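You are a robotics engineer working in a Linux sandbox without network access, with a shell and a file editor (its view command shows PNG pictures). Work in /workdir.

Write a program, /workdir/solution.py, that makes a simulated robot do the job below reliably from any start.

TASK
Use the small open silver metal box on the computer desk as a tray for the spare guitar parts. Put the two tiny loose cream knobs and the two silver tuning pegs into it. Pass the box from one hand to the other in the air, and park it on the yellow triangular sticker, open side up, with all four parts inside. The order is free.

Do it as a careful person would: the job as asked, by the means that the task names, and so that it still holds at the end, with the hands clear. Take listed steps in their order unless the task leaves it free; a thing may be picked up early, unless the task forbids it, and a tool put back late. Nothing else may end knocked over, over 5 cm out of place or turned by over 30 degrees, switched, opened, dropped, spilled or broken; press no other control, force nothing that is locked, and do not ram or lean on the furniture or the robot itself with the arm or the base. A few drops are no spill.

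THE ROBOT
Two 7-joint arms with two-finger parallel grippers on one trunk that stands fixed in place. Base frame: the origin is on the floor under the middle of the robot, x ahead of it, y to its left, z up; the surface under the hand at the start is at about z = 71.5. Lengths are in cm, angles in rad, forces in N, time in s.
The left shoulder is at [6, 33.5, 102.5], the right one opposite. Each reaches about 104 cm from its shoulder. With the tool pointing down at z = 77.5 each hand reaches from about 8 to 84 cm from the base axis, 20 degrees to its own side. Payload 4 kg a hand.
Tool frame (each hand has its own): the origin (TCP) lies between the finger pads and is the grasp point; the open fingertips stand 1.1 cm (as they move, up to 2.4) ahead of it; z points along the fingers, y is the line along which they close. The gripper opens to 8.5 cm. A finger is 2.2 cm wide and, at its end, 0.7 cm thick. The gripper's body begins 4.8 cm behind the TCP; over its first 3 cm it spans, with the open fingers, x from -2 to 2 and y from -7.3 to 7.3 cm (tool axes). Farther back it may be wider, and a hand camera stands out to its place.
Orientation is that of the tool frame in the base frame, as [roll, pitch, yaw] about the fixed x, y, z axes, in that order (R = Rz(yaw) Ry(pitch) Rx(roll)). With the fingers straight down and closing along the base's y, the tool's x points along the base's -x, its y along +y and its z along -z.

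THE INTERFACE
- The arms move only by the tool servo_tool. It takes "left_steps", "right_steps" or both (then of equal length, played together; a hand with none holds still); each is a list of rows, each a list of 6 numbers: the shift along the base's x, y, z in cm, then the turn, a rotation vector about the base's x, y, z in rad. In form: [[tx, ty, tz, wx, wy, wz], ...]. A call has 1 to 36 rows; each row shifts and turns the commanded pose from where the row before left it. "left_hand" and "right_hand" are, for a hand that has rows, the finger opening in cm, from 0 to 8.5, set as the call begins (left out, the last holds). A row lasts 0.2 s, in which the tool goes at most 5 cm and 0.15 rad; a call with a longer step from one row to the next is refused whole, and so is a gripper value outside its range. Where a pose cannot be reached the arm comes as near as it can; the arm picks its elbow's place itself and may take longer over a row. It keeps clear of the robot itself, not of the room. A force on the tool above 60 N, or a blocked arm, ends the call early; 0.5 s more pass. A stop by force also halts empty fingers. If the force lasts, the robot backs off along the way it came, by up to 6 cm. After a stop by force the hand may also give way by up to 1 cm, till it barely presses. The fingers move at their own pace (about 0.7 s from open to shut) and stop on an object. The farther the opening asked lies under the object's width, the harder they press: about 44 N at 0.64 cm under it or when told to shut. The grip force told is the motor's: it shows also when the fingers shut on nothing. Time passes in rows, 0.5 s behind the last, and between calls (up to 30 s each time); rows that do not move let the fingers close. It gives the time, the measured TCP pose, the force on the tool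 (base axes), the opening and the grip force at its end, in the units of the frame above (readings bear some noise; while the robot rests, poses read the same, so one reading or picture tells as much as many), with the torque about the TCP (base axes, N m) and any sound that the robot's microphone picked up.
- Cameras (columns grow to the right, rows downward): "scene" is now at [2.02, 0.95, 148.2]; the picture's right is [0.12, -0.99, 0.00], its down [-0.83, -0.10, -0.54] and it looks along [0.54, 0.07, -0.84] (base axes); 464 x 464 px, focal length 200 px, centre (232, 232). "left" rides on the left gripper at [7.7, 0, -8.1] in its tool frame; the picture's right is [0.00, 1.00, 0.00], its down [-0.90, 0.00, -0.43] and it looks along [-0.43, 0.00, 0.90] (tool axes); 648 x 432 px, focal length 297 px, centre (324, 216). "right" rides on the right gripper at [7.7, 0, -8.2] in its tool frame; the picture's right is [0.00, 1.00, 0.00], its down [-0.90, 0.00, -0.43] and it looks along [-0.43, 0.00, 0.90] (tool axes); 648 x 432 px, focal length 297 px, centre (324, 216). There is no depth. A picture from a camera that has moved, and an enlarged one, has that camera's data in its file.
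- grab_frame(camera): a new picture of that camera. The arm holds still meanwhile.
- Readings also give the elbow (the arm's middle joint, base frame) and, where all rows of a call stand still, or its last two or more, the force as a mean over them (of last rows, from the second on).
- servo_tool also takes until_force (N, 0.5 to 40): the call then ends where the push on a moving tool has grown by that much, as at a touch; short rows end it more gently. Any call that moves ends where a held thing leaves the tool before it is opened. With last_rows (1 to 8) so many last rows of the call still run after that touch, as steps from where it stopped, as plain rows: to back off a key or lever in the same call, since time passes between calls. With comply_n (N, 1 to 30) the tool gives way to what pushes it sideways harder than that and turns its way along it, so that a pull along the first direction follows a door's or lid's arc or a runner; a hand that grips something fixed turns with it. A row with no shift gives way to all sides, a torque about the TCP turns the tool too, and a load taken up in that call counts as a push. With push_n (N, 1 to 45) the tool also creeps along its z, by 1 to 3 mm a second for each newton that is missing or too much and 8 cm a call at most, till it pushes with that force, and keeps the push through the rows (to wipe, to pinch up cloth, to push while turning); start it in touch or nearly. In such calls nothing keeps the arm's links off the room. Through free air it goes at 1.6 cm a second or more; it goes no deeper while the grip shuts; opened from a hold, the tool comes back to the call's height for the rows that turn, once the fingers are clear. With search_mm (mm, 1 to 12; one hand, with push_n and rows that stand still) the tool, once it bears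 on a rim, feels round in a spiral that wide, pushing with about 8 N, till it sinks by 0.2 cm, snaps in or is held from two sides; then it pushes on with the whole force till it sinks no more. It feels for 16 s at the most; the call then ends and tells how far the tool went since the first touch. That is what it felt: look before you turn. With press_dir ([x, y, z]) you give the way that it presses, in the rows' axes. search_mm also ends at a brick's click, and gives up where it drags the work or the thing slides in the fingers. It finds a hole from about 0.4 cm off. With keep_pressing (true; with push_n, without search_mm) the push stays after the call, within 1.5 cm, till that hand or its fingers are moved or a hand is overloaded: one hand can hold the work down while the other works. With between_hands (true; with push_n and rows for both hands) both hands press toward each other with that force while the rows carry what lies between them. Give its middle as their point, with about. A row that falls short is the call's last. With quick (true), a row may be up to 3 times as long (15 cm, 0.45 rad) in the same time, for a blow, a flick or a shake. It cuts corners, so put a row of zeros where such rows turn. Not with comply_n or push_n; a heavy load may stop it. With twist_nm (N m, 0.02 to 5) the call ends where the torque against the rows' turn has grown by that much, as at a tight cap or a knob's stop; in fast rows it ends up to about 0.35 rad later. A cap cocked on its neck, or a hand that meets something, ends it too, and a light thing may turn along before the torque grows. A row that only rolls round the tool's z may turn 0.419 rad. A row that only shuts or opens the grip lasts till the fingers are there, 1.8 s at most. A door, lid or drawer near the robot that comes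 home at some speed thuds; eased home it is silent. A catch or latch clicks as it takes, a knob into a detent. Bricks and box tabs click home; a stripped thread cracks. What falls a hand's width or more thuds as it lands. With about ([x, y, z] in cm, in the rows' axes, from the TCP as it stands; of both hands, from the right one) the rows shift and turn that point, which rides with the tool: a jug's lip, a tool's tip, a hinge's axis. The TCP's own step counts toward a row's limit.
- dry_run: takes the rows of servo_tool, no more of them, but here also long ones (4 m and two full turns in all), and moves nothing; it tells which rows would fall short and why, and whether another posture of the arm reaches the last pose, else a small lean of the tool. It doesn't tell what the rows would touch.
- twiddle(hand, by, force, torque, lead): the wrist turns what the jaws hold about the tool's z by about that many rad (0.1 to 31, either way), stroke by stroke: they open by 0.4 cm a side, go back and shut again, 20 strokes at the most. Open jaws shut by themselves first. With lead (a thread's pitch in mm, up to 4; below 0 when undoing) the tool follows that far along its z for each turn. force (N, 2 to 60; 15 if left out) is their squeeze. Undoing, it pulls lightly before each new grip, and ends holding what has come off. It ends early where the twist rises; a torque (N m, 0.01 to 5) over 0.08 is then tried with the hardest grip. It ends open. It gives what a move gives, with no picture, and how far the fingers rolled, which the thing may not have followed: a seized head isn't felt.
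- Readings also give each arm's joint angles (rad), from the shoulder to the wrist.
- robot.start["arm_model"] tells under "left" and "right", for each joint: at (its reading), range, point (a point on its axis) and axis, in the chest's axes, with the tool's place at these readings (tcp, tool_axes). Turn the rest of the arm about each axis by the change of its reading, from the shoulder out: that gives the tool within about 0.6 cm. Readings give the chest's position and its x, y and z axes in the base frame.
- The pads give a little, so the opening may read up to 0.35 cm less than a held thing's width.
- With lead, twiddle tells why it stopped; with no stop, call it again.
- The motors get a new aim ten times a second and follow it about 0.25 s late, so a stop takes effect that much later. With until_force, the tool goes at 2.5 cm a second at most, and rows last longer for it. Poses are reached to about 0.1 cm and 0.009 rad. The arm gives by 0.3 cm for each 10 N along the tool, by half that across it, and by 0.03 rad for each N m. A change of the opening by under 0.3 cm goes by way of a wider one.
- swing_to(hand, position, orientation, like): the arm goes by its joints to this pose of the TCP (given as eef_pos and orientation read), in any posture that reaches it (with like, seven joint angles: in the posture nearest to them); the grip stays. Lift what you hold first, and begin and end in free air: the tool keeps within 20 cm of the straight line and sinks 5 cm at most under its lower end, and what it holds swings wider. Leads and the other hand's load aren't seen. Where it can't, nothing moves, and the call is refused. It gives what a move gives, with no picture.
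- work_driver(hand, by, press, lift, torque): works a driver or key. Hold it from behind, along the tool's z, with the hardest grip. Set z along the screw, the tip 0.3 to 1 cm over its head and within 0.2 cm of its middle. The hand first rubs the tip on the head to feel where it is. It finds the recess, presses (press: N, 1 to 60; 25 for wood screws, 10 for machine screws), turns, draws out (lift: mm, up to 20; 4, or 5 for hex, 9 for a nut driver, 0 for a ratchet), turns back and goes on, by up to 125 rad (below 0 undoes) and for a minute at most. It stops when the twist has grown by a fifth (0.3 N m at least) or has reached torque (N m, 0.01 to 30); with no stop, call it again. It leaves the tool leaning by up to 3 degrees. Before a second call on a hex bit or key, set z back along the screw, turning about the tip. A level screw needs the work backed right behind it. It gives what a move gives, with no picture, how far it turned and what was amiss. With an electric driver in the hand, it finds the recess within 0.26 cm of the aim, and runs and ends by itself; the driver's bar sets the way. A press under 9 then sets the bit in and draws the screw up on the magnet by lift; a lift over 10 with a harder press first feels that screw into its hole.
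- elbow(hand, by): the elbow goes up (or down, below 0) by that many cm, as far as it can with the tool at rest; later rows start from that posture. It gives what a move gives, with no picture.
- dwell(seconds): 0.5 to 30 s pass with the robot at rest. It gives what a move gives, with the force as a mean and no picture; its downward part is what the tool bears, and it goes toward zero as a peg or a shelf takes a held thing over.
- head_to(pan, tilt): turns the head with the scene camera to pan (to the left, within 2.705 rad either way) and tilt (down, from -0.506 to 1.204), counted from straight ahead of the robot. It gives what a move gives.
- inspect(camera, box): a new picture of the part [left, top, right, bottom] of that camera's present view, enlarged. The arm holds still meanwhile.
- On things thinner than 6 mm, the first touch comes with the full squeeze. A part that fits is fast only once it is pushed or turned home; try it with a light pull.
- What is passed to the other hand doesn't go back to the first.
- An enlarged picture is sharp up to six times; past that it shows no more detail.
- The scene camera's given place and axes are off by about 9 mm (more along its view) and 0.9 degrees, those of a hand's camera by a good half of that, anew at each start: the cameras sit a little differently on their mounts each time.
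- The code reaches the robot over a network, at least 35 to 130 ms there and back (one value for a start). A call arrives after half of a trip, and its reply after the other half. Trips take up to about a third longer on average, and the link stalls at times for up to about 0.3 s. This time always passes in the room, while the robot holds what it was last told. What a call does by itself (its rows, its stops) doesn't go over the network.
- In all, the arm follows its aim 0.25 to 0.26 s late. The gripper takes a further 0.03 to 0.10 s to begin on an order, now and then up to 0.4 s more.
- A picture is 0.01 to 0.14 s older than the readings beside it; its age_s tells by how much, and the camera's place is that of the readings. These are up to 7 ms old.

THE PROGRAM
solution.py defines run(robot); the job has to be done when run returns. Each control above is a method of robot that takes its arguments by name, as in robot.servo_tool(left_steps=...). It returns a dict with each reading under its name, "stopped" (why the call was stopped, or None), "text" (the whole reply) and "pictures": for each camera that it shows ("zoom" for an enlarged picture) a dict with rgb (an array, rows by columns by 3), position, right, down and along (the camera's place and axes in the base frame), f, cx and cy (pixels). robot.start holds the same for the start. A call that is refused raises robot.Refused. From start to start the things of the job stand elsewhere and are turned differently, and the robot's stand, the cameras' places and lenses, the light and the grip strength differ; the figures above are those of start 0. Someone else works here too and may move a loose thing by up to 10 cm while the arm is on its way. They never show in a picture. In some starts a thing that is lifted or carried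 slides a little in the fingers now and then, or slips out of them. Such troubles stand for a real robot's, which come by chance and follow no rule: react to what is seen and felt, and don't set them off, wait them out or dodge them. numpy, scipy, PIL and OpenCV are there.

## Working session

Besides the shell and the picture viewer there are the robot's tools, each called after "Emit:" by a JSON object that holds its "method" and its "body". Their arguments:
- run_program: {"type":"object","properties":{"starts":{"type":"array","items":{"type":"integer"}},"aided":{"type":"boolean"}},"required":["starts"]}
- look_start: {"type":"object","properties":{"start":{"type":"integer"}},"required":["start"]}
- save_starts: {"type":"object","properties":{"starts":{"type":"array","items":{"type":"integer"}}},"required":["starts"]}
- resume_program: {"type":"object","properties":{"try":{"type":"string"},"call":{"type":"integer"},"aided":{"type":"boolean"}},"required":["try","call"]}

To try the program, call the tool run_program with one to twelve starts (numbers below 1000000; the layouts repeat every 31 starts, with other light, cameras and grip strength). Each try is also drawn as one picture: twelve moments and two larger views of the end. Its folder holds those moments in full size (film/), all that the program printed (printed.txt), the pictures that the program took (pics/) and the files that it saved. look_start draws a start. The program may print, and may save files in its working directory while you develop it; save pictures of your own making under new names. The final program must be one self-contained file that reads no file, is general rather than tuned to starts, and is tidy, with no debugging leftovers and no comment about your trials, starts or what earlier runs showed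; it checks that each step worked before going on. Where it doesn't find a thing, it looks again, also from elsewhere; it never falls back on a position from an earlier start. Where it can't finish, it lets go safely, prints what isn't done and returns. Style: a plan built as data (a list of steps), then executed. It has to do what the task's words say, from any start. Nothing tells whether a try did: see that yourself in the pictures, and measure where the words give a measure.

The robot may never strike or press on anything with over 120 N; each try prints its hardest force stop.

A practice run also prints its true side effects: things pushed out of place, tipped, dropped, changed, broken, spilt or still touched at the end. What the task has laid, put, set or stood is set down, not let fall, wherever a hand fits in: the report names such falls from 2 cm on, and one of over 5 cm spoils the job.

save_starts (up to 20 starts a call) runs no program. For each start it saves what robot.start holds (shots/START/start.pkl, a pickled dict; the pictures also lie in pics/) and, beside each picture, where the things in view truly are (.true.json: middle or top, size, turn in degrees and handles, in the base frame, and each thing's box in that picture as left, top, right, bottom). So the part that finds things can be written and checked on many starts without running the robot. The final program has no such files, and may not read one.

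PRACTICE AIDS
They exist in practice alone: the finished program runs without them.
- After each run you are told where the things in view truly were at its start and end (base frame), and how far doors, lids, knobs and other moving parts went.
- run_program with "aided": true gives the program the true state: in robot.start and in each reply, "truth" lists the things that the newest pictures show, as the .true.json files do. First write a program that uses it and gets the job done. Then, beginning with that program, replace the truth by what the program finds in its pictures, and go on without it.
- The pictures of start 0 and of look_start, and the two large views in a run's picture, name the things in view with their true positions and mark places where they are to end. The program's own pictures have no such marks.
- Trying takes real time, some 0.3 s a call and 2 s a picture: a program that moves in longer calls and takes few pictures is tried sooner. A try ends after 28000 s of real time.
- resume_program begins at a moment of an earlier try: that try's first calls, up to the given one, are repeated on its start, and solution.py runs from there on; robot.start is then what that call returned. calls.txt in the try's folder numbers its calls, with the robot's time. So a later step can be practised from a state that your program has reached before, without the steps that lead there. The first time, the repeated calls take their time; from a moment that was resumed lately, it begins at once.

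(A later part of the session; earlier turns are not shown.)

Emit:
{"method": "run_program", "body": {"starts": [149,150,151,152,153,154,155,156,157,158,159,160]}}

```text
start 149: the program ran to its end; ended at 516 s after 225 calls; force stops 0; side effects: none; picture: runs/030_start149/film.png
truly, at the start (base frame, cm): spare guitar knob middle [65.3, -34.4, 82.3], turned -90.0 degrees; open pedal shell middle [43.1, 12.9, 73.3], turned 116.0 degrees; spare guitar knob middle [64.8, -36.1, 82.3], turned -90.0 degrees; spare tuning peg middle [40.1, 3.8, 73.0], turned -150.0 degrees; spare tuning peg middle [45.9, -5.5, 73.0], turned -103.0 degrees; triangle sticker middle [42.4, 34.2, 71.5], turned -53.0 degrees; wireless microphone middle [43.2, -0.4, 91.1], turned -90.0 degrees; soda can middle [62.2, -50.5, 85.1], turned -95.0 degrees; microphone stand middle [43.0, -39.7, 88.7], turned -90.0 degrees; space key middle [56.4, 14.5, 73.5], slid to -0.0 (shut 0.0, open 0.3); letter b key middle [58.2, 14.8, 73.7], slid to -0.0 (shut 0.0, open 0.3); alt key middle [56.1, 21.3, 73.6], slid to -0.0 (shut 0.0, open 0.3); letter v key middle [58.1, 16.6, 73.7], slid to -0.0 (shut 0.0, open 0.3); letter n key middle [58.2, 13.0, 73.7], slid to -0.0 (shut 0.0, open 0.3); second alt key middle [56.6, 7.7, 73.5], slid to -0.0 (shut 0.0, open 0.3); letter c key middle [58.0, 18.4, 73.7], slid to -0.0 (shut 0.0, open 0.3)
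truly, at the end (base frame, cm): spare guitar knob middle [43.3, 36.8, 72.6], turned -167.0 degrees; open pedal shell middle [41.4, 33.3, 73.4], turned 152.0 degrees; spare guitar knob middle [42.2, 34.8, 72.9], turned 14.0 degrees; spare tuning peg middle [40.2, 30.7, 73.5], turned 153.0 degrees; spare tuning peg middle [41.6, 32.9, 73.5], turned 157.0 degrees; triangle sticker middle [42.4, 34.2, 71.5], turned -53.0 degrees; mug middle [53.0, 60.0, 80.7], turned -90.0 degrees; control key middle [55.9, 25.9, 73.6], slid to -0.0 (shut 0.0, open 0.3); microphone boom middle [44.1, -23.3, 95.0], turned to -0.0 degrees (shut 0.0, open 40.0); function key middle [56.0, 23.6, 73.6], slid to -0.0 (shut 0.0, open 0.3); shift key middle [57.8, 25.0, 73.7], slid to -0.0 (shut 0.0, open 0.3); string packet middle [42.0, 69.0, 76.3], turned -73.0 degrees; alt key middle [56.1, 21.3, 73.6], slid to -0.0 (shut 0.0, open 0.3); caps lock key middle [59.6, 25.5, 73.8], slid to -0.0 (shut 0.0, open 0.3); letter z key middle [57.9, 22.1, 73.7], slid to -0.0 (shut 0.0, open 0.3); letter a key middle [59.7, 23.0, 73.8], slid to -0.0 (shut 0.0, open 0.3)
truly, parts that move: space key slides from 0 (shut) to 3 (open) mm: -0 at the start, -0 to -0 on the way, -0 at the end; letter b key slides from 0 (shut) to 3 (open) mm: -0 at the start, -0 to -0 on the way, -0 at the end; alt key slides from 0 (shut) to 3 (open) mm: -0 at the start, -0 to -0 on the way, -0 at the end; letter v key slides from 0 (shut) to 3 (open) mm: -0 at the start, -0 to -0 on the way, -0 at the end; letter n key slides from 0 (shut) to 3 (open) mm: -0 at the start, -0 to -0 on the way, -0 at the end; second alt key slides from 0 (shut) to 3 (open) mm: -0 at the start, -0 to -0 on the way, -0 at the end; letter c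 key slides from 0 (shut) to 3 (open) mm: -0 at the start, -0 to -0 on the way, -0 at the end; aerial receiver power button slides from 0 (shut) to 2 (open) mm: -0 at the start, -0 to -0 on the way, -0 at the end
trouble in 'put the first knob into the box': the knob slipped out of the right hand
the box stands on the sticker with all four parts in it

start 150: the program ran to its end; ended at 483 s after 203 calls; force stops 0; side effects: none; picture: runs/030_start150/film.png
truly, at the start (base frame, cm): open pedal shell middle [41.1, 11.5, 73.3], turned -72.0 degrees; spare tuning peg middle [43.7, 24.6, 73.0], turned -178.0 degrees; spare tuning peg middle [46.9, -2.3, 73.0], turned 159.0 degrees; triangle sticker middle [50.1, 33.2, 71.5], turned -90.0 degrees; wireless microphone middle [43.2, -0.4, 91.1], turned -90.0 degrees; space key middle [56.3, 14.5, 73.5], slid to -0.0 (shut 0.0, open 0.3); alt key middle [56.1, 21.3, 73.6], slid to -0.0 (shut 0.0, open 0.3); letter b key middle [58.2, 14.8, 73.7], slid to -0.0 (shut 0.0, open 0.3); letter v key middle [58.1, 16.6, 73.7], slid to -0.0 (shut 0.0, open 0.3); letter n key middle [58.2, 13.0, 73.7], slid to -0.0 (shut 0.0, open 0.3); letter c key middle [58.0, 18.4, 73.7], slid to -0.0 (shut 0.0, open 0.3); letter m key middle [58.3, 11.2, 73.7], slid to -0.0 (shut 0.0, open 0.3); second alt key middle [56.6, 7.7, 73.5], slid to -0.0 (shut 0.0, open 0.3); letter x key middle [57.9, 20.3, 73.7], slid to -0.0 (shut 0.0, open 0.3); function key middle [56.0, 23.6, 73.6], slid to -0.0 (shut 0.0, open 0.3); comma key middle [58.4, 9.3, 73.7], slid to -0.0 (shut 0.0, open 0.3)
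truly, at the end (base frame, cm): spare guitar knob middle [50.8, 36.4, 72.9], turned 39.0 degrees; open pedal shell middle [48.7, 33.2, 73.4], turned -33.0 degrees; spare guitar knob middle [49.6, 34.7, 72.9], turned 28.0 degrees; spare tuning peg middle [46.7, 30.2, 73.5], turned -48.0 degrees; spare tuning peg middle [48.4, 32.6, 73.5], turned -53.0 degrees; triangle sticker middle [50.1, 33.2, 71.5], turned -90.0 degrees; mug middle [53.0, 60.0, 80.7], turned -90.0 degrees; control key middle [55.9, 25.9, 73.6], slid to -0.0 (shut 0.0, open 0.3); function key middle [56.0, 23.6, 73.6], slid to -0.0 (shut 0.0, open 0.3); shift key middle [57.8, 25.0, 73.7], slid to -0.0 (shut 0.0, open 0.3); caps lock key middle [59.6, 25.5, 73.8], slid to -0.0 (shut 0.0, open 0.3); alt key middle [56.1, 21.3, 73.6], slid to -0.0 (shut 0.0, open 0.3); letter z key middle [57.9, 22.1, 73.7], slid to -0.0 (shut 0.0, open 0.3); tab key middle [61.4, 25.8, 74.0], slid to -0.0 (shut 0.0, open 0.3); letter a key middle [59.7, 23.0, 73.8], slid to -0.0 (shut 0.0, open 0.3); letter x key middle [57.9, 20.3, 73.7], slid to -0.0 (shut 0.0, open 0.3)
truly, parts that move: space key slides from 0 (shut) to 3 (open) mm: -0 at the start, -0 to -0 on the way, -0 at the end; alt key slides from 0 (shut) to 3 (open) mm: -0 at the start, -0 to -0 on the way, -0 at the end; letter b key slides from 0 (shut) to 3 (open) mm: -0 at the start, -0 to -0 on the way, -0 at the end; letter v key slides from 0 (shut) to 3 (open) mm: -0 at the start, -0 to -0 on the way, -0 at the end; letter n key slides from 0 (shut) to 3 (open) mm: -0 at the start, -0 to -0 on the way, -0 at the end; letter c key slides from 0 (shut) to 3 (open) mm: -0 at the start, -0 to -0 on the way, -0 at the end; letter m key slides from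 0 (shut) to 3 (open) mm: -0 at the start, -0 to -0 on the way, -0 at the end; second alt key slides from 0 (shut) to 3 (open) mm: -0 at the start, -0 to -0 on the way, -0 at the end
trouble in 'put the second knob into the box': the knob slipped out of the right hand
the box stands on the sticker with all four parts in it

start 151: the program ran to its end; ended at 533 s after 234 calls; force stops 0; side effects: none; picture: runs/030_start151/film.png
truly, at the start (base frame, cm): spare guitar knob middle [65.3, -29.4, 82.3], turned -90.0 degrees; open pedal shell middle [45.1, 10.2, 73.3], turned -16.0 degrees; spare guitar knob middle [64.8, -31.1, 82.3], turned -90.0 degrees; spare tuning peg middle [35.7, 14.8, 73.0], turned 91.0 degrees; spare tuning peg middle [38.1, -7.9, 73.0], turned 51.0 degrees; triangle sticker middle [43.4, 35.0, 71.5], turned -94.0 degrees; microphone boom middle [44.1, -18.3, 95.0], turned to -0.0 degrees (shut 0.0, open 40.0); square monitor screen middle [71.4, -27.3, 100.8], turned to -0.1 degrees (shut -2.0, open 15.0); guitar pick middle [59.7, -18.0, 80.1], turned 10.0 degrees; wireless microphone middle [43.2, 4.6, 91.1], turned -90.0 degrees; guitar pick middle [62.1, -15.1, 80.1], turned -70.0 degrees; pen cap middle [63.7, -26.8, 80.4], turned -36.0 degrees; ballpoint pen middle [66.5, -23.0, 80.4], turned -36.0 degrees; square monitor power button middle [61.4, -38.4, 87.1], slid to -0.0 (shut 0.0, open 0.2); guitar pick middle [58.5, -34.8, 80.1], turned -20.0 degrees; keypad enter key middle [58.3, -8.0, 73.5], slid to -0.0 (shut 0.0, open 0.3)
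truly, at the end (base frame, cm): spare guitar knob middle [44.2, 39.3, 72.6], turned -143.0 degrees; open pedal shell middle [42.3, 35.2, 73.4], turned -28.0 degrees; spare guitar knob middle [43.1, 37.0, 72.9], turned 13.0 degrees; spare tuning peg middle [40.7, 32.4, 73.5], turned 166.0 degrees; spare tuning peg middle [42.2, 34.7, 73.5], turned 165.0 degrees; triangle sticker middle [43.4, 35.0, 71.5], turned -94.0 degrees; microphone boom middle [44.1, -18.3, 95.0], turned to -0.0 degrees (shut 0.0, open 40.0); microphone stand middle [43.0, -34.7, 88.7], turned -90.0 degrees
truly, parts that move: microphone boom turns from 0 (shut) to 40 (open) degrees: -0 at the start, -0 to -0 on the way, -0 at the end; square monitor screen turns from -2 (shut) to 15 (open) degrees: -0.1 at the start, -0.1 to -0.1 on the way, -0.1 at the end; square monitor power button slides from 0 (shut) to 2 (open) mm: -0 at the start, -0 to -0 on the way, -0 at the end; keypad enter key slides from 0 (shut) to 3 (open) mm: -0 at the start, -0 to -0 on the way, -0 at the end; lamp neck turns from -5 (shut) to 12 (open) degrees: 0 at the start, 0 to 0 on the way, 0 at the end; alt key slides from 0 (shut) to 3 (open) mm: -0 at the start, -0 to -0 on the way, -0 at the end; function key slides from 0 (shut) to 3 (open) mm: -0 at the start, -0 to -0 on the way, -0 at the end; letter x key slides from 0 (shut) to 3 (open) mm: -0 at the start, -0 to -0 on the way, -0 at the end
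trouble in 'put the first knob into the box': the knob slipped out of the right hand
the box stands on the sticker with all four parts in it

start 152: the program ran to its end; ended at 476 s after 210 calls; force stops 0; side effects: none; picture: runs/030_start152/film.png
truly, at the start (base frame, cm): spare guitar knob middle [65.3, -34.4, 82.3], turned -90.0 degrees; open pedal shell middle [41.0, 8.6, 73.3], turned -66.0 degrees; spare guitar knob middle [64.8, -36.1, 82.3], turned -90.0 degrees; spare tuning peg middle [47.7, 22.7, 73.0], turned -167.0 degrees; spare tuning peg middle [43.2, -24.3, 73.0], turned 90.0 degrees; triangle sticker middle [50.1, 33.2, 71.5], turned -90.0 degrees; microphone boom middle [44.1, -23.3, 95.0], turned to -0.0 degrees (shut 0.0, open 40.0); wireless microphone middle [43.2, -0.4, 91.1], turned -90.0 degrees; space key middle [56.4, 14.5, 73.5], slid to -0.0 (shut 0.0, open 0.3); letter v key middle [58.1, 16.6, 73.7], slid to -0.0 (shut 0.0, open 0.3); letter c key middle [58.0, 18.4, 73.7], slid to -0.0 (shut 0.0, open 0.3); alt key middle [56.1, 21.3, 73.6], slid to -0.0 (shut 0.0, open 0.3); letter b key middle [58.2, 14.8, 73.7], slid to -0.0 (shut 0.0, open 0.3); letter x key middle [57.9, 20.2, 73.7], slid to -0.0 (shut 0.0, open 0.3); letter n key middle [58.2, 13.0, 73.7], slid to -0.0 (shut 0.0, open 0.3); letter f key middle [59.9, 17.6, 73.8], slid to -0.0 (shut 0.0, open 0.3)
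truly, at the end (base frame, cm): spare guitar knob middle [50.9, 36.2, 72.9], turned 35.0 degrees; open pedal shell middle [48.7, 32.9, 73.4], turned -33.0 degrees; spare guitar knob middle [49.8, 34.5, 72.9], turned 9.0 degrees; spare tuning peg middle [46.9, 30.3, 73.5], turned 153.0 degrees; spare tuning peg middle [48.3, 32.3, 73.5], turned -37.0 degrees; triangle sticker middle [50.1, 33.2, 71.5], turned -90.0 degrees; control key middle [55.9, 25.9, 73.6], slid to -0.0 (shut 0.0, open 0.3); mug middle [53.0, 60.0, 80.7], turned -90.0 degrees; function key middle [56.0, 23.6, 73.6], slid to -0.0 (shut 0.0, open 0.3); shift key middle [57.8, 25.0, 73.7], slid to -0.0 (shut 0.0, open 0.3); caps lock key middle [59.6, 25.5, 73.8], slid to -0.0 (shut 0.0, open 0.3); alt key middle [56.1, 21.3, 73.6], slid to -0.0 (shut 0.0, open 0.3); letter z key middle [57.9, 22.1, 73.7], slid to -0.0 (shut 0.0, open 0.3); tab key middle [61.4, 25.8, 74.0], slid to -0.0 (shut 0.0, open 0.3); letter a key middle [59.7, 23.0, 73.8], slid to -0.0 (shut 0.0, open 0.3); letter x key middle [57.9, 20.2, 73.7], slid to -0.0 (shut 0.0, open 0.3)
truly, parts that move: microphone boom turns from 0 (shut) to 40 (open) degrees: -0 at the start, -0 to -0 on the way, -0 at the end; space key slides from 0 (shut) to 3 (open) mm: -0 at the start, -0 to -0 on the way, -0 at the end; letter v key slides from 0 (shut) to 3 (open) mm: -0 at the start, -0 to -0 on the way, -0 at the end; letter c key slides from 0 (shut) to 3 (open) mm: -0 at the start, -0 to -0 on the way, -0 at the end; alt key slides from 0 (shut) to 3 (open) mm: -0 at the start, -0 to -0 on the way, -0 at the end; letter b key slides from 0 (shut) to 3 (open) mm: -0 at the start, -0 to -0 on the way, -0 at the end; letter x key slides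 from 0 (shut) to 3 (open) mm: -0 at the start, -0 to -0 on the way, -0 at the end; letter n key slides from 0 (shut) to 3 (open) mm: -0 at the start, -0 to -0 on the way, -0 at the end
the box stands on the sticker with all four parts in it

start 153: the program ran to its end; ended at 557 s after 230 calls; force stops 0; side effects: none; picture: runs/030_start153/film.png
truly, at the start (base frame, cm): spare guitar knob middle [70.3, -34.4, 82.3], turned -90.0 degrees; open pedal shell middle [43.3, -6.4, 73.3], turned -169.0 degrees; spare guitar knob middle [69.8, -36.1, 82.3], turned -90.0 degrees; spare tuning peg middle [50.5, 15.2, 73.0], turned -17.0 degrees; spare tuning peg middle [52.0, -3.5, 73.0], turned -80.0 degrees; triangle sticker middle [49.1, 33.0, 71.5], turned -85.0 degrees; wireless microphone middle [48.2, -0.4, 91.1], turned -90.0 degrees; alt key middle [61.1, 21.3, 73.6], slid to -0.0 (shut 0.0, open 0.3); space key middle [61.4, 14.5, 73.5], slid to -0.0 (shut 0.0, open 0.3); microphone stand middle [48.0, -39.7, 88.7], turned -90.0 degrees; function key middle [61.0, 23.6, 73.6], slid to -0.0 (shut 0.0, open 0.3); letter c key middle [63.0, 18.4, 73.7], slid to -0.0 (shut 0.0, open 0.3); letter v key middle [63.1, 16.6, 73.7], slid to -0.0 (shut 0.0, open 0.3); control key middle [60.9, 25.9, 73.6], slid to -0.0 (shut 0.0, open 0.3); letter x key middle [62.9, 20.2, 73.7], slid to -0.0 (shut 0.0, open 0.3); letter b key middle [63.2, 14.8, 73.7], slid to -0.0 (shut 0.0, open 0.3)
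truly, at the end (base frame, cm): spare guitar knob middle [49.9, 36.5, 72.9], turned 38.0 degrees; open pedal shell middle [47.9, 33.0, 73.4], turned -33.0 degrees; spare guitar knob middle [49.0, 34.7, 72.9], turned 8.0 degrees; spare tuning peg middle [45.9, 30.2, 73.5], turned -48.0 degrees; spare tuning peg middle [47.3, 32.5, 73.5], turned -38.0 degrees; triangle sticker middle [49.1, 33.0, 71.5], turned -85.0 degrees; mug middle [58.0, 60.0, 80.7], turned -90.0 degrees; control key middle [60.9, 25.9, 73.6], slid to -0.0 (shut 0.0, open 0.3); function key middle [61.0, 23.6, 73.6], slid to -0.0 (shut 0.0, open 0.3); shift key middle [62.8, 25.0, 73.7], slid to -0.0 (shut 0.0, open 0.3); alt key middle [61.1, 21.3, 73.6], slid to -0.0 (shut 0.0, open 0.3); string packet middle [47.0, 69.0, 76.3], turned -73.0 degrees; caps lock key middle [64.6, 25.5, 73.8], slid to -0.0 (shut 0.0, open 0.3); letter z key middle [62.9, 22.1, 73.7], slid to -0.0 (shut 0.0, open 0.3); letter a key middle [64.7, 23.0, 73.8], slid to -0.0 (shut 0.0, open 0.3); tab key middle [66.4, 25.8, 74.0], slid to -0.0 (shut 0.0, open 0.3)
truly, parts that move: alt key slides from 0 (shut) to 3 (open) mm: -0 at the start, -0 to -0 on the way, -0 at the end; space key slides from 0 (shut) to 3 (open) mm: -0 at the start, -0 to -0 on the way, -0 at the end; function key slides from 0 (shut) to 3 (open) mm: -0 at the start, -0 to -0 on the way, -0 at the end; letter c key slides from 0 (shut) to 3 (open) mm: -0 at the start, -0 to -0 on the way, -0 at the end; letter v key slides from 0 (shut) to 3 (open) mm: -0 at the start, -0 to -0 on the way, -0 at the end; control key slides from 0 (shut) to 3 (open) mm: -0 at the start, -0 to -0 on the way, -0 at the end; letter x key slides from 0 (shut) to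 3 (open) mm: -0 at the start, -0 to -0 on the way, -0 at the end; letter b key slides from 0 (shut) to 3 (open) mm: -0 at the start, -0 to -0 on the way, -0 at the end
trouble in 'pass the box from the right hand to the left': the box is no longer where it was seen
the box stands on the sticker with all four parts in it

start 154: the program ran to its end; ended at 636 s after 260 calls; force stops 0; side effects: none; picture: runs/030_start154/film.png
truly, at the start (base frame, cm): spare guitar knob middle [70.3, -34.4, 82.3], turned -90.0 degrees; open pedal shell middle [46.0, 3.7, 73.3], turned 56.0 degrees; spare guitar knob middle [69.8, -36.1, 82.3], turned -90.0 degrees; spare tuning peg middle [43.4, 16.5, 73.0], turned -128.0 degrees; spare tuning peg middle [44.1, -14.1, 73.0], turned 107.0 degrees; triangle sticker middle [47.6, 30.2, 71.5], turned 1.0 degrees; microphone boom middle [49.1, -23.3, 95.0], turned to -0.0 degrees (shut 0.0, open 40.0); wireless microphone middle [48.2, -0.4, 91.1], turned -90.0 degrees; square monitor screen middle [76.4, -32.3, 100.8], turned to -0.1 degrees (shut -2.0, open 15.0); guitar pick middle [64.7, -23.0, 80.1], turned 10.0 degrees; headphones middle [80.2, -27.2, 108.7], turned -126.0 degrees; guitar pick middle [67.1, -20.1, 80.1], turned -70.0 degrees; square monitor power button middle [66.4, -43.4, 87.1], slid to -0.0 (shut 0.0, open 0.2); microphone stand middle [48.0, -39.7, 88.7], turned -90.0 degrees; pen cap middle [68.7, -31.8, 80.4], turned -36.0 degrees; guitar pick middle [63.5, -39.8, 80.1], turned -20.0 degrees
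truly, at the end (base frame, cm): spare guitar knob middle [49.8, 32.0, 72.6], turned -166.0 degrees; open pedal shell middle [47.7, 29.1, 73.4], turned -33.0 degrees; spare guitar knob middle [48.5, 29.9, 72.9], turned 8.0 degrees; spare tuning peg middle [46.0, 26.3, 73.5], turned 166.0 degrees; spare tuning peg middle [47.3, 28.3, 73.5], turned 156.0 degrees; triangle sticker middle [47.6, 30.2, 71.5], turned 1.0 degrees; control key middle [60.9, 25.9, 73.6], slid to -0.0 (shut 0.0, open 0.3); function key middle [61.0, 23.6, 73.6], slid to -0.0 (shut 0.0, open 0.3); shift key middle [62.8, 25.0, 73.7], slid to -0.0 (shut 0.0, open 0.3); alt key middle [61.1, 21.3, 73.6], slid to -0.0 (shut 0.0, open 0.3); letter z key middle [62.9, 22.1, 73.7], slid to -0.0 (shut 0.0, open 0.3); caps lock key middle [64.6, 25.5, 73.8], slid to -0.0 (shut 0.0, open 0.3); letter x key middle [62.9, 20.2, 73.7], slid to -0.0 (shut 0.0, open 0.3); letter a key middle [64.7, 23.0, 73.8], slid to -0.0 (shut 0.0, open 0.3); mug middle [58.0, 60.0, 80.7], turned -90.0 degrees; tab key middle [66.4, 25.8, 74.0], slid to -0.0 (shut 0.0, open 0.3)
truly, parts that move: microphone boom turns from 0 (shut) to 40 (open) degrees: -0 at the start, -0 to -0 on the way, -0 at the end; square monitor screen turns from -2 (shut) to 15 (open) degrees: -0.1 at the start, -0.1 to -0.1 on the way, -0.1 at the end; square monitor power button slides from 0 (shut) to 2 (open) mm: -0 at the start, -0 to -0 on the way, -0 at the end; space key slides from 0 (shut) to 3 (open) mm: -0 at the start, -0 to -0 on the way, -0 at the end; alt key slides from 0 (shut) to 3 (open) mm: -0 at the start, -0 to -0 on the way, -0 at the end; second alt key slides from 0 (shut) to 3 (open) mm: -0 at the start, -0 to -0 on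 the way, -0 at the end; letter b key slides from 0 (shut) to 3 (open) mm: -0 at the start, -0 to -0 on the way, -0 at the end; letter n key slides from 0 (shut) to 3 (open) mm: -0 at the start, -0 to -0 on the way, -0 at the end
trouble in 'put the first knob into the box': the knob slipped out of the right hand
trouble in 'put the second peg into the box': the left hand shut to 0.03 cm at the peg
the box stands on the sticker with all four parts in it

start 155: the program ran to its end; ended at 513 s after 217 calls; force stops 0; side effects: none; picture: runs/030_start155/film.png
truly, at the start (base frame, cm): spare guitar knob middle [70.3, -34.4, 82.3], turned -90.0 degrees; open pedal shell middle [46.0, 9.5, 73.3], turned -38.0 degrees; spare tuning peg middle [45.1, 19.9, 73.0], turned -38.0 degrees; spare tuning peg middle [50.0, -9.1, 73.0], turned 115.0 degrees; triangle sticker middle [47.9, 33.6, 71.5], turned -168.0 degrees; wireless microphone middle [48.2, -0.4, 91.1], turned -90.0 degrees; microphone stand middle [48.0, -39.7, 88.7], turned -90.0 degrees; microphone boom middle [49.1, -23.3, 95.0], turned to -0.0 degrees (shut 0.0, open 40.0); alt key middle [61.1, 21.3, 73.6], slid to -0.0 (shut 0.0, open 0.3); space key middle [61.4, 14.5, 73.5], slid to -0.0 (shut 0.0, open 0.3); function key middle [61.0, 23.6, 73.6], slid to -0.0 (shut 0.0, open 0.3); screw clamp middle [40.3, -38.8, 70.5], turned -82.0 degrees; control key middle [60.9, 25.9, 73.6], slid to -0.0 (shut 0.0, open 0.3); letter c key middle [63.0, 18.4, 73.7], slid to -0.0 (shut 0.0, open 0.3); letter v key middle [63.1, 16.6, 73.7], slid to -0.0 (shut 0.0, open 0.3); letter x key middle [62.9, 20.2, 73.7], slid to -0.0 (shut 0.0, open 0.3)
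truly, at the end (base frame, cm): spare guitar knob middle [49.9, 38.4, 72.9], turned 38.0 degrees; open pedal shell middle [47.8, 34.8, 73.4], turned -31.0 degrees; spare guitar knob middle [49.0, 36.3, 72.9], turned 10.0 degrees; spare tuning peg middle [45.9, 32.0, 73.5], turned -38.0 degrees; spare tuning peg middle [47.7, 34.1, 73.5], turned 148.0 degrees; triangle sticker middle [47.9, 33.6, 71.5], turned -168.0 degrees; mug middle [58.0, 60.0, 80.7], turned -90.0 degrees; control key middle [60.9, 25.9, 73.6], slid to -0.0 (shut 0.0, open 0.3); string packet middle [47.0, 69.0, 76.3], turned -73.0 degrees; function key middle [61.0, 23.6, 73.6], slid to -0.0 (shut 0.0, open 0.3); shift key middle [62.8, 25.0, 73.7], slid to -0.0 (shut 0.0, open 0.3); alt key middle [61.1, 21.3, 73.6], slid to -0.0 (shut 0.0, open 0.3); caps lock key middle [64.6, 25.5, 73.8], slid to -0.0 (shut 0.0, open 0.3); letter z key middle [62.9, 22.1, 73.7], slid to -0.0 (shut 0.0, open 0.3); microphone boom middle [49.1, -23.3, 95.0], turned to -0.0 degrees (shut 0.0, open 40.0); tab key middle [66.4, 25.8, 74.0], slid to -0.0 (shut 0.0, open 0.3)
truly, parts that move: microphone boom turns from 0 (shut) to 40 (open) degrees: -0 at the start, -0 to -0 on the way, -0 at the end; alt key slides from 0 (shut) to 3 (open) mm: -0 at the start, -0 to -0 on the way, -0 at the end; space key slides from 0 (shut) to 3 (open) mm: -0 at the start, -0 to -0 on the way, -0 at the end; function key slides from 0 (shut) to 3 (open) mm: -0 at the start, -0 to -0 on the way, -0 at the end; control key slides from 0 (shut) to 3 (open) mm: -0 at the start, -0 to -0 on the way, -0 at the end; letter c key slides from 0 (shut) to 3 (open) mm: -0 at the start, -0 to -0 on the way, -0 at the end; letter v key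 slides from 0 (shut) to 3 (open) mm: -0 at the start, -0 to -0 on the way, -0 at the end; letter x key slides from 0 (shut) to 3 (open) mm: -0 at the start, -0 to -0 on the way, -0 at the end
the box stands on the sticker with all four parts in it

start 156: the program ran to its end; ended at 630 s after 263 calls; force stops 0; side effects: none; picture: runs/030_start156/film.png
truly, at the start (base frame, cm): open pedal shell middle [44.1, 1.7, 73.3], turned -14.0 degrees; spare tuning peg middle [53.0, 22.8, 73.0], turned -18.0 degrees; spare tuning peg middle [44.5, -10.9, 73.0], turned -100.0 degrees; triangle sticker middle [44.7, 34.7, 71.5], turned -73.0 degrees; wireless microphone middle [48.2, -0.4, 91.1], turned -90.0 degrees; alt key middle [61.1, 21.3, 73.6], slid to -0.0 (shut 0.0, open 0.3); space key middle [61.4, 14.5, 73.5], slid to -0.0 (shut 0.0, open 0.3); function key middle [61.0, 23.6, 73.6], slid to -0.0 (shut 0.0, open 0.3); letter c key middle [63.0, 18.4, 73.7], slid to -0.0 (shut 0.0, open 0.3); letter x key middle [62.9, 20.2, 73.7], slid to -0.0 (shut 0.0, open 0.3); letter v key middle [63.1, 16.6, 73.7], slid to -0.0 (shut 0.0, open 0.3); letter z key middle [62.9, 22.1, 73.7], slid to -0.0 (shut 0.0, open 0.3); letter b key middle [63.2, 14.8, 73.7], slid to -0.0 (shut 0.0, open 0.3); control key middle [60.9, 25.9, 73.6], slid to -0.0 (shut 0.0, open 0.3); letter n key middle [63.2, 13.0, 73.7], slid to -0.0 (shut 0.0, open 0.3); letter d key middle [64.8, 19.4, 73.8], slid to -0.0 (shut 0.0, open 0.3)
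truly, at the end (base frame, cm): spare guitar knob middle [45.1, 37.5, 72.6], turned -49.0 degrees; open pedal shell middle [43.4, 34.4, 73.4], turned -29.0 degrees; spare guitar knob middle [44.1, 35.8, 72.9], turned 12.0 degrees; spare tuning peg middle [41.7, 31.3, 73.5], turned -43.0 degrees; spare tuning peg middle [43.2, 33.8, 73.5], turned -32.0 degrees; triangle sticker middle [44.7, 34.7, 71.5], turned -73.0 degrees; mug middle [58.0, 60.0, 80.7], turned -90.0 degrees; string packet middle [47.0, 69.0, 76.3], turned -73.0 degrees; control key middle [60.9, 25.9, 73.6], slid to -0.0 (shut 0.0, open 0.3); function key middle [61.0, 23.6, 73.6], slid to -0.0 (shut 0.0, open 0.3); microphone boom middle [49.1, -23.3, 95.0], turned to -0.0 degrees (shut 0.0, open 40.0); shift key middle [62.8, 25.0, 73.7], slid to -0.0 (shut 0.0, open 0.3); alt key middle [61.1, 21.3, 73.6], slid to -0.0 (shut 0.0, open 0.3); caps lock key middle [64.6, 25.5, 73.8], slid to -0.0 (shut 0.0, open 0.3); letter z key middle [62.9, 22.1, 73.7], slid to -0.0 (shut 0.0, open 0.3); letter a key middle [64.7, 23.0, 73.8], slid to -0.0 (shut 0.0, open 0.3)
truly, parts that move: alt key slides from 0 (shut) to 3 (open) mm: -0 at the start, -0 to -0 on the way, -0 at the end; space key slides from 0 (shut) to 3 (open) mm: -0 at the start, -0 to -0 on the way, -0 at the end; function key slides from 0 (shut) to 3 (open) mm: -0 at the start, -0 to -0 on the way, -0 at the end; letter c key slides from 0 (shut) to 3 (open) mm: -0 at the start, -0 to -0 on the way, -0 at the end; letter x key slides from 0 (shut) to 3 (open) mm: -0 at the start, -0 to -0 on the way, -0 at the end; letter v key slides from 0 (shut) to 3 (open) mm: -0 at the start, -0 to -0 on the way, -0 at the end; letter z key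 slides from 0 (shut) to 3 (open) mm: -0 at the start, -0 to -0 on the way, -0 at the end; letter b key slides from 0 (shut) to 3 (open) mm: -0 at the start, -0 to -0 on the way, -0 at the end
trouble in 'put the first knob into the box': the knob slipped out of the right hand
trouble in 'put the second peg into the box': the left hand shut to 0.00 cm at the peg
the box stands on the sticker with all four parts in it

start 157: the program ran to its end; ended at 593 s after 240 calls; force stops 0; side effects: none; picture: runs/030_start157/film.png
truly, at the start (base frame, cm): spare guitar knob middle [70.3, -34.4, 82.3], turned -90.0 degrees; open pedal shell middle [45.6, 8.1, 73.3], turned 148.0 degrees; spare guitar knob middle [69.8, -36.0, 82.3], turned -90.0 degrees; spare tuning peg middle [45.5, 28.7, 73.0], turned -96.0 degrees; spare tuning peg middle [48.6, -16.0, 73.0], turned -92.0 degrees; triangle sticker middle [55.1, 33.2, 71.5], turned -90.0 degrees; wireless microphone middle [48.2, -0.4, 91.1], turned -90.0 degrees; soda can middle [67.2, -50.5, 85.1], turned -95.0 degrees; microphone stand middle [48.0, -39.7, 88.7], turned -90.0 degrees; space key middle [61.3, 14.5, 73.5], slid to -0.0 (shut 0.0, open 0.3); microphone boom middle [49.1, -23.3, 95.0], turned to -0.0 degrees (shut 0.0, open 40.0); aerial receiver power button middle [69.5, -73.4, 75.3], slid to -0.0 (shut 0.0, open 0.2); alt key middle [61.1, 21.3, 73.6], slid to -0.0 (shut 0.0, open 0.3); second alt key middle [61.6, 7.7, 73.5], slid to -0.0 (shut 0.0, open 0.3); letter b key middle [63.2, 14.8, 73.7], slid to -0.0 (shut 0.0, open 0.3); letter n key middle [63.2, 13.0, 73.7], slid to -0.0 (shut 0.0, open 0.3)
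truly, at the end (base frame, cm): spare guitar knob middle [57.5, 36.2, 72.9], turned 15.0 degrees; open pedal shell middle [53.9, 33.5, 73.4], turned 124.0 degrees; spare guitar knob middle [55.3, 34.6, 72.9], turned -15.0 degrees; spare tuning peg middle [51.4, 31.8, 73.5], turned 134.0 degrees; spare tuning peg middle [53.2, 33.2, 73.5], turned -38.0 degrees; triangle sticker middle [55.1, 33.2, 71.5], turned -90.0 degrees; mug middle [58.0, 60.0, 80.7], turned -90.0 degrees; control key middle [60.9, 25.9, 73.6], slid to -0.0 (shut 0.0, open 0.3); function key middle [61.0, 23.6, 73.6], slid to -0.0 (shut 0.0, open 0.3); shift key middle [62.8, 25.0, 73.7], slid to -0.0 (shut 0.0, open 0.3); caps lock key middle [64.6, 25.5, 73.8], slid to -0.0 (shut 0.0, open 0.3); alt key middle [61.1, 21.3, 73.6], slid to -0.0 (shut 0.0, open 0.3); letter z key middle [62.9, 22.1, 73.7], slid to -0.0 (shut 0.0, open 0.3); tab key middle [66.4, 25.8, 74.0], slid to -0.0 (shut 0.0, open 0.3); letter a key middle [64.7, 23.0, 73.8], slid to -0.0 (shut 0.0, open 0.3); letter x key middle [62.9, 20.3, 73.7], slid to -0.0 (shut 0.0, open 0.3)
truly, parts that move: space key slides from 0 (shut) to 3 (open) mm: -0 at the start, -0 to -0 on the way, -0 at the end; microphone boom turns from 0 (shut) to 40 (open) degrees: -0 at the start, -0 to -0 on the way, -0 at the end; aerial receiver power button slides from 0 (shut) to 2 (open) mm: -0 at the start, -0 to -0 on the way, -0 at the end; alt key slides from 0 (shut) to 3 (open) mm: -0 at the start, -0 to -0 on the way, -0 at the end; second alt key slides from 0 (shut) to 3 (open) mm: -0 at the start, -0 to -0 on the way, -0 at the end; letter b key slides from 0 (shut) to 3 (open) mm: -0 at the start, -0 to -0 on the way, -0 at the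 end; letter n key slides from 0 (shut) to 3 (open) mm: -0 at the start, -0 to -0 on the way, -0 at the end; near tote catch turns from 0 (shut) to 60 (open) degrees: -0 at the start, -0 to -0 on the way, -0 at the end
trouble in 'put the second peg into the box': the left hand shut to 0.01 cm at the peg
the box stands on the sticker with all four parts in it

start 158: the program ran to its end; ended at 485 s after 207 calls; force stops 0; side effects: none; picture: runs/030_start158/film.png
truly, at the start (base frame, cm): spare guitar knob middle [65.3, -34.4, 82.3], turned -90.0 degrees; open pedal shell middle [41.1, 17.3, 73.3], turned 85.0 degrees; spare guitar knob middle [64.8, -36.0, 82.3], turned -90.0 degrees; spare tuning peg middle [40.3, 5.1, 73.0], turned 109.0 degrees; spare tuning peg middle [40.1, -14.7, 73.0], turned -4.0 degrees; triangle sticker middle [40.4, 33.7, 71.5], turned -119.0 degrees; microphone boom middle [44.1, -23.3, 95.0], turned to -0.0 degrees (shut 0.0, open 40.0); wireless microphone middle [43.2, -0.4, 91.1], turned -90.0 degrees; alt key middle [56.1, 21.3, 73.6], slid to -0.0 (shut 0.0, open 0.3); letter c key middle [58.0, 18.4, 73.7], slid to -0.0 (shut 0.0, open 0.3); letter x key middle [57.9, 20.3, 73.7], slid to -0.0 (shut 0.0, open 0.3); space key middle [56.3, 14.5, 73.5], slid to -0.0 (shut 0.0, open 0.3); letter v key middle [58.1, 16.6, 73.7], slid to -0.0 (shut 0.0, open 0.3); function key middle [56.0, 23.6, 73.6], slid to -0.0 (shut 0.0, open 0.3); letter z key middle [57.9, 22.1, 73.7], slid to -0.0 (shut 0.0, open 0.3); letter b key middle [58.2, 14.8, 73.7], slid to -0.0 (shut 0.0, open 0.3)
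truly, at the end (base frame, cm): spare guitar knob middle [41.3, 37.9, 72.9], turned 44.0 degrees; open pedal shell middle [39.5, 34.4, 73.4], turned -26.0 degrees; spare guitar knob middle [40.3, 36.0, 72.9], turned 14.0 degrees; spare tuning peg middle [38.1, 31.1, 73.5], turned -25.0 degrees; spare tuning peg middle [39.4, 33.8, 73.5], turned 152.0 degrees; triangle sticker middle [40.4, 33.7, 71.5], turned -119.0 degrees; mug middle [53.0, 60.0, 80.7], turned -90.0 degrees; microphone boom middle [44.1, -23.3, 95.0], turned to -0.0 degrees (shut 0.0, open 40.0); string packet middle [42.0, 69.0, 76.3], turned -73.0 degrees; control key middle [55.9, 25.9, 73.6], slid to -0.0 (shut 0.0, open 0.3); function key middle [56.0, 23.6, 73.6], slid to -0.0 (shut 0.0, open 0.3); shift key middle [57.8, 25.0, 73.7], slid to -0.0 (shut 0.0, open 0.3); alt key middle [56.1, 21.3, 73.6], slid to -0.0 (shut 0.0, open 0.3); caps lock key middle [59.6, 25.5, 73.8], slid to -0.0 (shut 0.0, open 0.3); letter z key middle [57.9, 22.1, 73.7], slid to -0.0 (shut 0.0, open 0.3); microphone stand middle [43.0, -39.7, 88.7], turned -90.0 degrees
truly, parts that move: microphone boom turns from 0 (shut) to 40 (open) degrees: -0 at the start, -0 to -0 on the way, -0 at the end; alt key slides from 0 (shut) to 3 (open) mm: -0 at the start, -0 to -0 on the way, -0 at the end; letter c key slides from 0 (shut) to 3 (open) mm: -0 at the start, -0 to -0 on the way, -0 at the end; letter x key slides from 0 (shut) to 3 (open) mm: -0 at the start, -0 to -0 on the way, -0 at the end; space key slides from 0 (shut) to 3 (open) mm: -0 at the start, -0 to -0 on the way, -0 at the end; letter v key slides from 0 (shut) to 3 (open) mm: -0 at the start, -0 to -0 on the way, -0 at the end; function key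 slides from 0 (shut) to 3 (open) mm: -0 at the start, -0 to -0 on the way, -0 at the end; letter z key slides from 0 (shut) to 3 (open) mm: -0 at the start, -0 to -0 on the way, -0 at the end
the box stands on the sticker with all four parts in it

start 159: the program ran to its end; ended at 660 s after 259 calls; force stops 0; side effects: none; picture: runs/030_start159/film.png
truly, at the start (base frame, cm): spare guitar knob middle [90.3, -34.4, 82.3], turned -90.0 degrees; open pedal shell middle [64.0, -1.4, 73.3], turned 1.0 degrees; spare guitar knob middle [89.8, -36.0, 82.3], turned -90.0 degrees; spare tuning peg middle [68.4, 21.9, 73.0], turned 124.0 degrees; spare tuning peg middle [73.1, -13.3, 73.0], turned -144.0 degrees; triangle sticker middle [67.3, 35.5, 71.5], turned 90.0 degrees; wireless microphone middle [68.2, -0.4, 91.1], turned -90.0 degrees; microphone boom middle [69.1, -23.3, 95.0], turned to -0.0 degrees (shut 0.0, open 40.0)
truly, at the end (base frame, cm): spare guitar knob middle [70.9, 37.7, 72.9], turned 16.0 degrees; open pedal shell middle [68.4, 35.2, 73.4], turned 138.0 degrees; spare guitar knob middle [69.3, 36.2, 72.9], turned 0.0 degrees; spare tuning peg middle [66.4, 32.8, 73.5], turned 152.0 degrees; spare tuning peg middle [68.1, 34.7, 73.5], turned 141.0 degrees; triangle sticker middle [67.3, 35.5, 71.5], turned 89.0 degrees
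truly, parts that move: microphone boom turns from 0 (shut) to 40 (open) degrees: -0 at the start, -0 to -0 on the way, -0 at the end; control key slides from 0 (shut) to 3 (open) mm: -0 at the start, -0 to -0 on the way, -0 at the end; function key slides from 0 (shut) to 3 (open) mm: -0 at the start, -0 to -0 on the way, -0 at the end; alt key slides from 0 (shut) to 3 (open) mm: -0 at the start, -0 to -0 on the way, -0 at the end; shift key slides from 0 (shut) to 3 (open) mm: -0 at the start, -0 to -0 on the way, -0 at the end; letter z key slides from 0 (shut) to 3 (open) mm: -0 at the start, -0 to -0 on the way, -0 at the end; letter x key slides from 0 (shut) to 3 (open) mm: -0 at the start, -0 to -0 on the way, -0 at the end; letter c key slides from 0 (shut) to 3 (open) mm: -0 at the start, -0 to -0 on the way, -0 at the end
trouble in 'put the second peg into the box': the peg slipped out of the left hand
the box stands on the sticker with all four parts in it

start 160: the program ran to its end; ended at 514 s after 207 calls; force stops 0; side effects: none; picture: runs/030_start160/film.png
truly, at the start (base frame, cm): spare guitar knob middle [70.3, -34.4, 82.3], turned -90.0 degrees; open pedal shell middle [42.6, 0.0, 73.3], turned 2.0 degrees; spare guitar knob middle [69.8, -36.1, 82.3], turned -90.0 degrees; spare tuning peg middle [52.1, 20.0, 73.0], turned 180.0 degrees; spare tuning peg middle [46.7, -12.9, 73.0], turned 26.0 degrees; triangle sticker middle [55.1, 33.2, 71.5], turned -90.0 degrees; microphone boom middle [49.1, -23.3, 95.0], turned to -0.0 degrees (shut 0.0, open 40.0); wireless microphone middle [48.2, -0.4, 91.1], turned -90.0 degrees; square monitor screen middle [76.4, -32.3, 100.8], turned to -0.1 degrees (shut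 -2.0, open 15.0); guitar pick middle [64.7, -23.0, 80.1], turned 10.0 degrees; headphones middle [80.2, -27.2, 108.7], turned -126.0 degrees; guitar pick middle [67.1, -20.1, 80.1], turned -70.0 degrees; microphone stand middle [48.0, -39.7, 88.7], turned -90.0 degrees; pen cap middle [68.7, -31.8, 80.4], turned -36.0 degrees; guitar pick middle [63.5, -39.8, 80.1], turned -20.0 degrees; ballpoint pen middle [71.5, -28.0, 80.4], turned -36.0 degrees
truly, at the end (base frame, cm): spare guitar knob middle [56.0, 36.4, 72.9], turned 35.0 degrees; open pedal shell middle [53.7, 33.1, 73.4], turned 145.0 degrees; spare guitar knob middle [54.7, 34.6, 72.9], turned 6.0 degrees; spare tuning peg middle [51.8, 30.4, 73.5], turned -31.0 degrees; spare tuning peg middle [53.7, 32.8, 73.5], turned 154.0 degrees; triangle sticker middle [55.1, 33.2, 71.5], turned -90.0 degrees; mug middle [58.0, 60.0, 80.7], turned -90.0 degrees; control key middle [60.9, 25.9, 73.6], slid to -0.0 (shut 0.0, open 0.3); function key middle [61.0, 23.6, 73.6], slid to -0.0 (shut 0.0, open 0.3); shift key middle [62.8, 25.0, 73.7], slid to -0.0 (shut 0.0, open 0.3); caps lock key middle [64.6, 25.5, 73.8], slid to -0.0 (shut 0.0, open 0.3); alt key middle [61.1, 21.3, 73.6], slid to -0.0 (shut 0.0, open 0.3); letter z key middle [62.9, 22.1, 73.7], slid to -0.0 (shut 0.0, open 0.3); tab key middle [66.4, 25.8, 74.0], slid to -0.0 (shut 0.0, open 0.3); letter a key middle [64.7, 23.0, 73.8], slid to -0.0 (shut 0.0, open 0.3); letter x key middle [62.9, 20.2, 73.7], slid to -0.0 (shut 0.0, open 0.3)
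truly, parts that move: microphone boom turns from 0 (shut) to 40 (open) degrees: -0 at the start, -0 to -0 on the way, -0 at the end; square monitor screen turns from -2 (shut) to 15 (open) degrees: -0.1 at the start, -0.2 to -0.1 on the way, -0.2 at the end; square monitor power button slides from 0 (shut) to 2 (open) mm: -0 at the start, -0 to -0 on the way, -0 at the end; space key slides from 0 (shut) to 3 (open) mm: -0 at the start, -0 to -0 on the way, -0 at the end; second alt key slides from 0 (shut) to 3 (open) mm: -0 at the start, -0 to -0 on the way, -0 at the end; system key slides from 0 (shut) to 3 (open) mm: -0 at the start, -0 to -0 on the way, -0 at the end; letter m key slides from 0 (shut) to 3 (open) mm: -0 at the start, -0 to -0 on the way, -0 at the end; letter n key slides from 0 (shut) to 3 (open) mm: -0 at the start, -0 to -0 on the way, -0 at the end
the box stands on the sticker with all four parts in it
```

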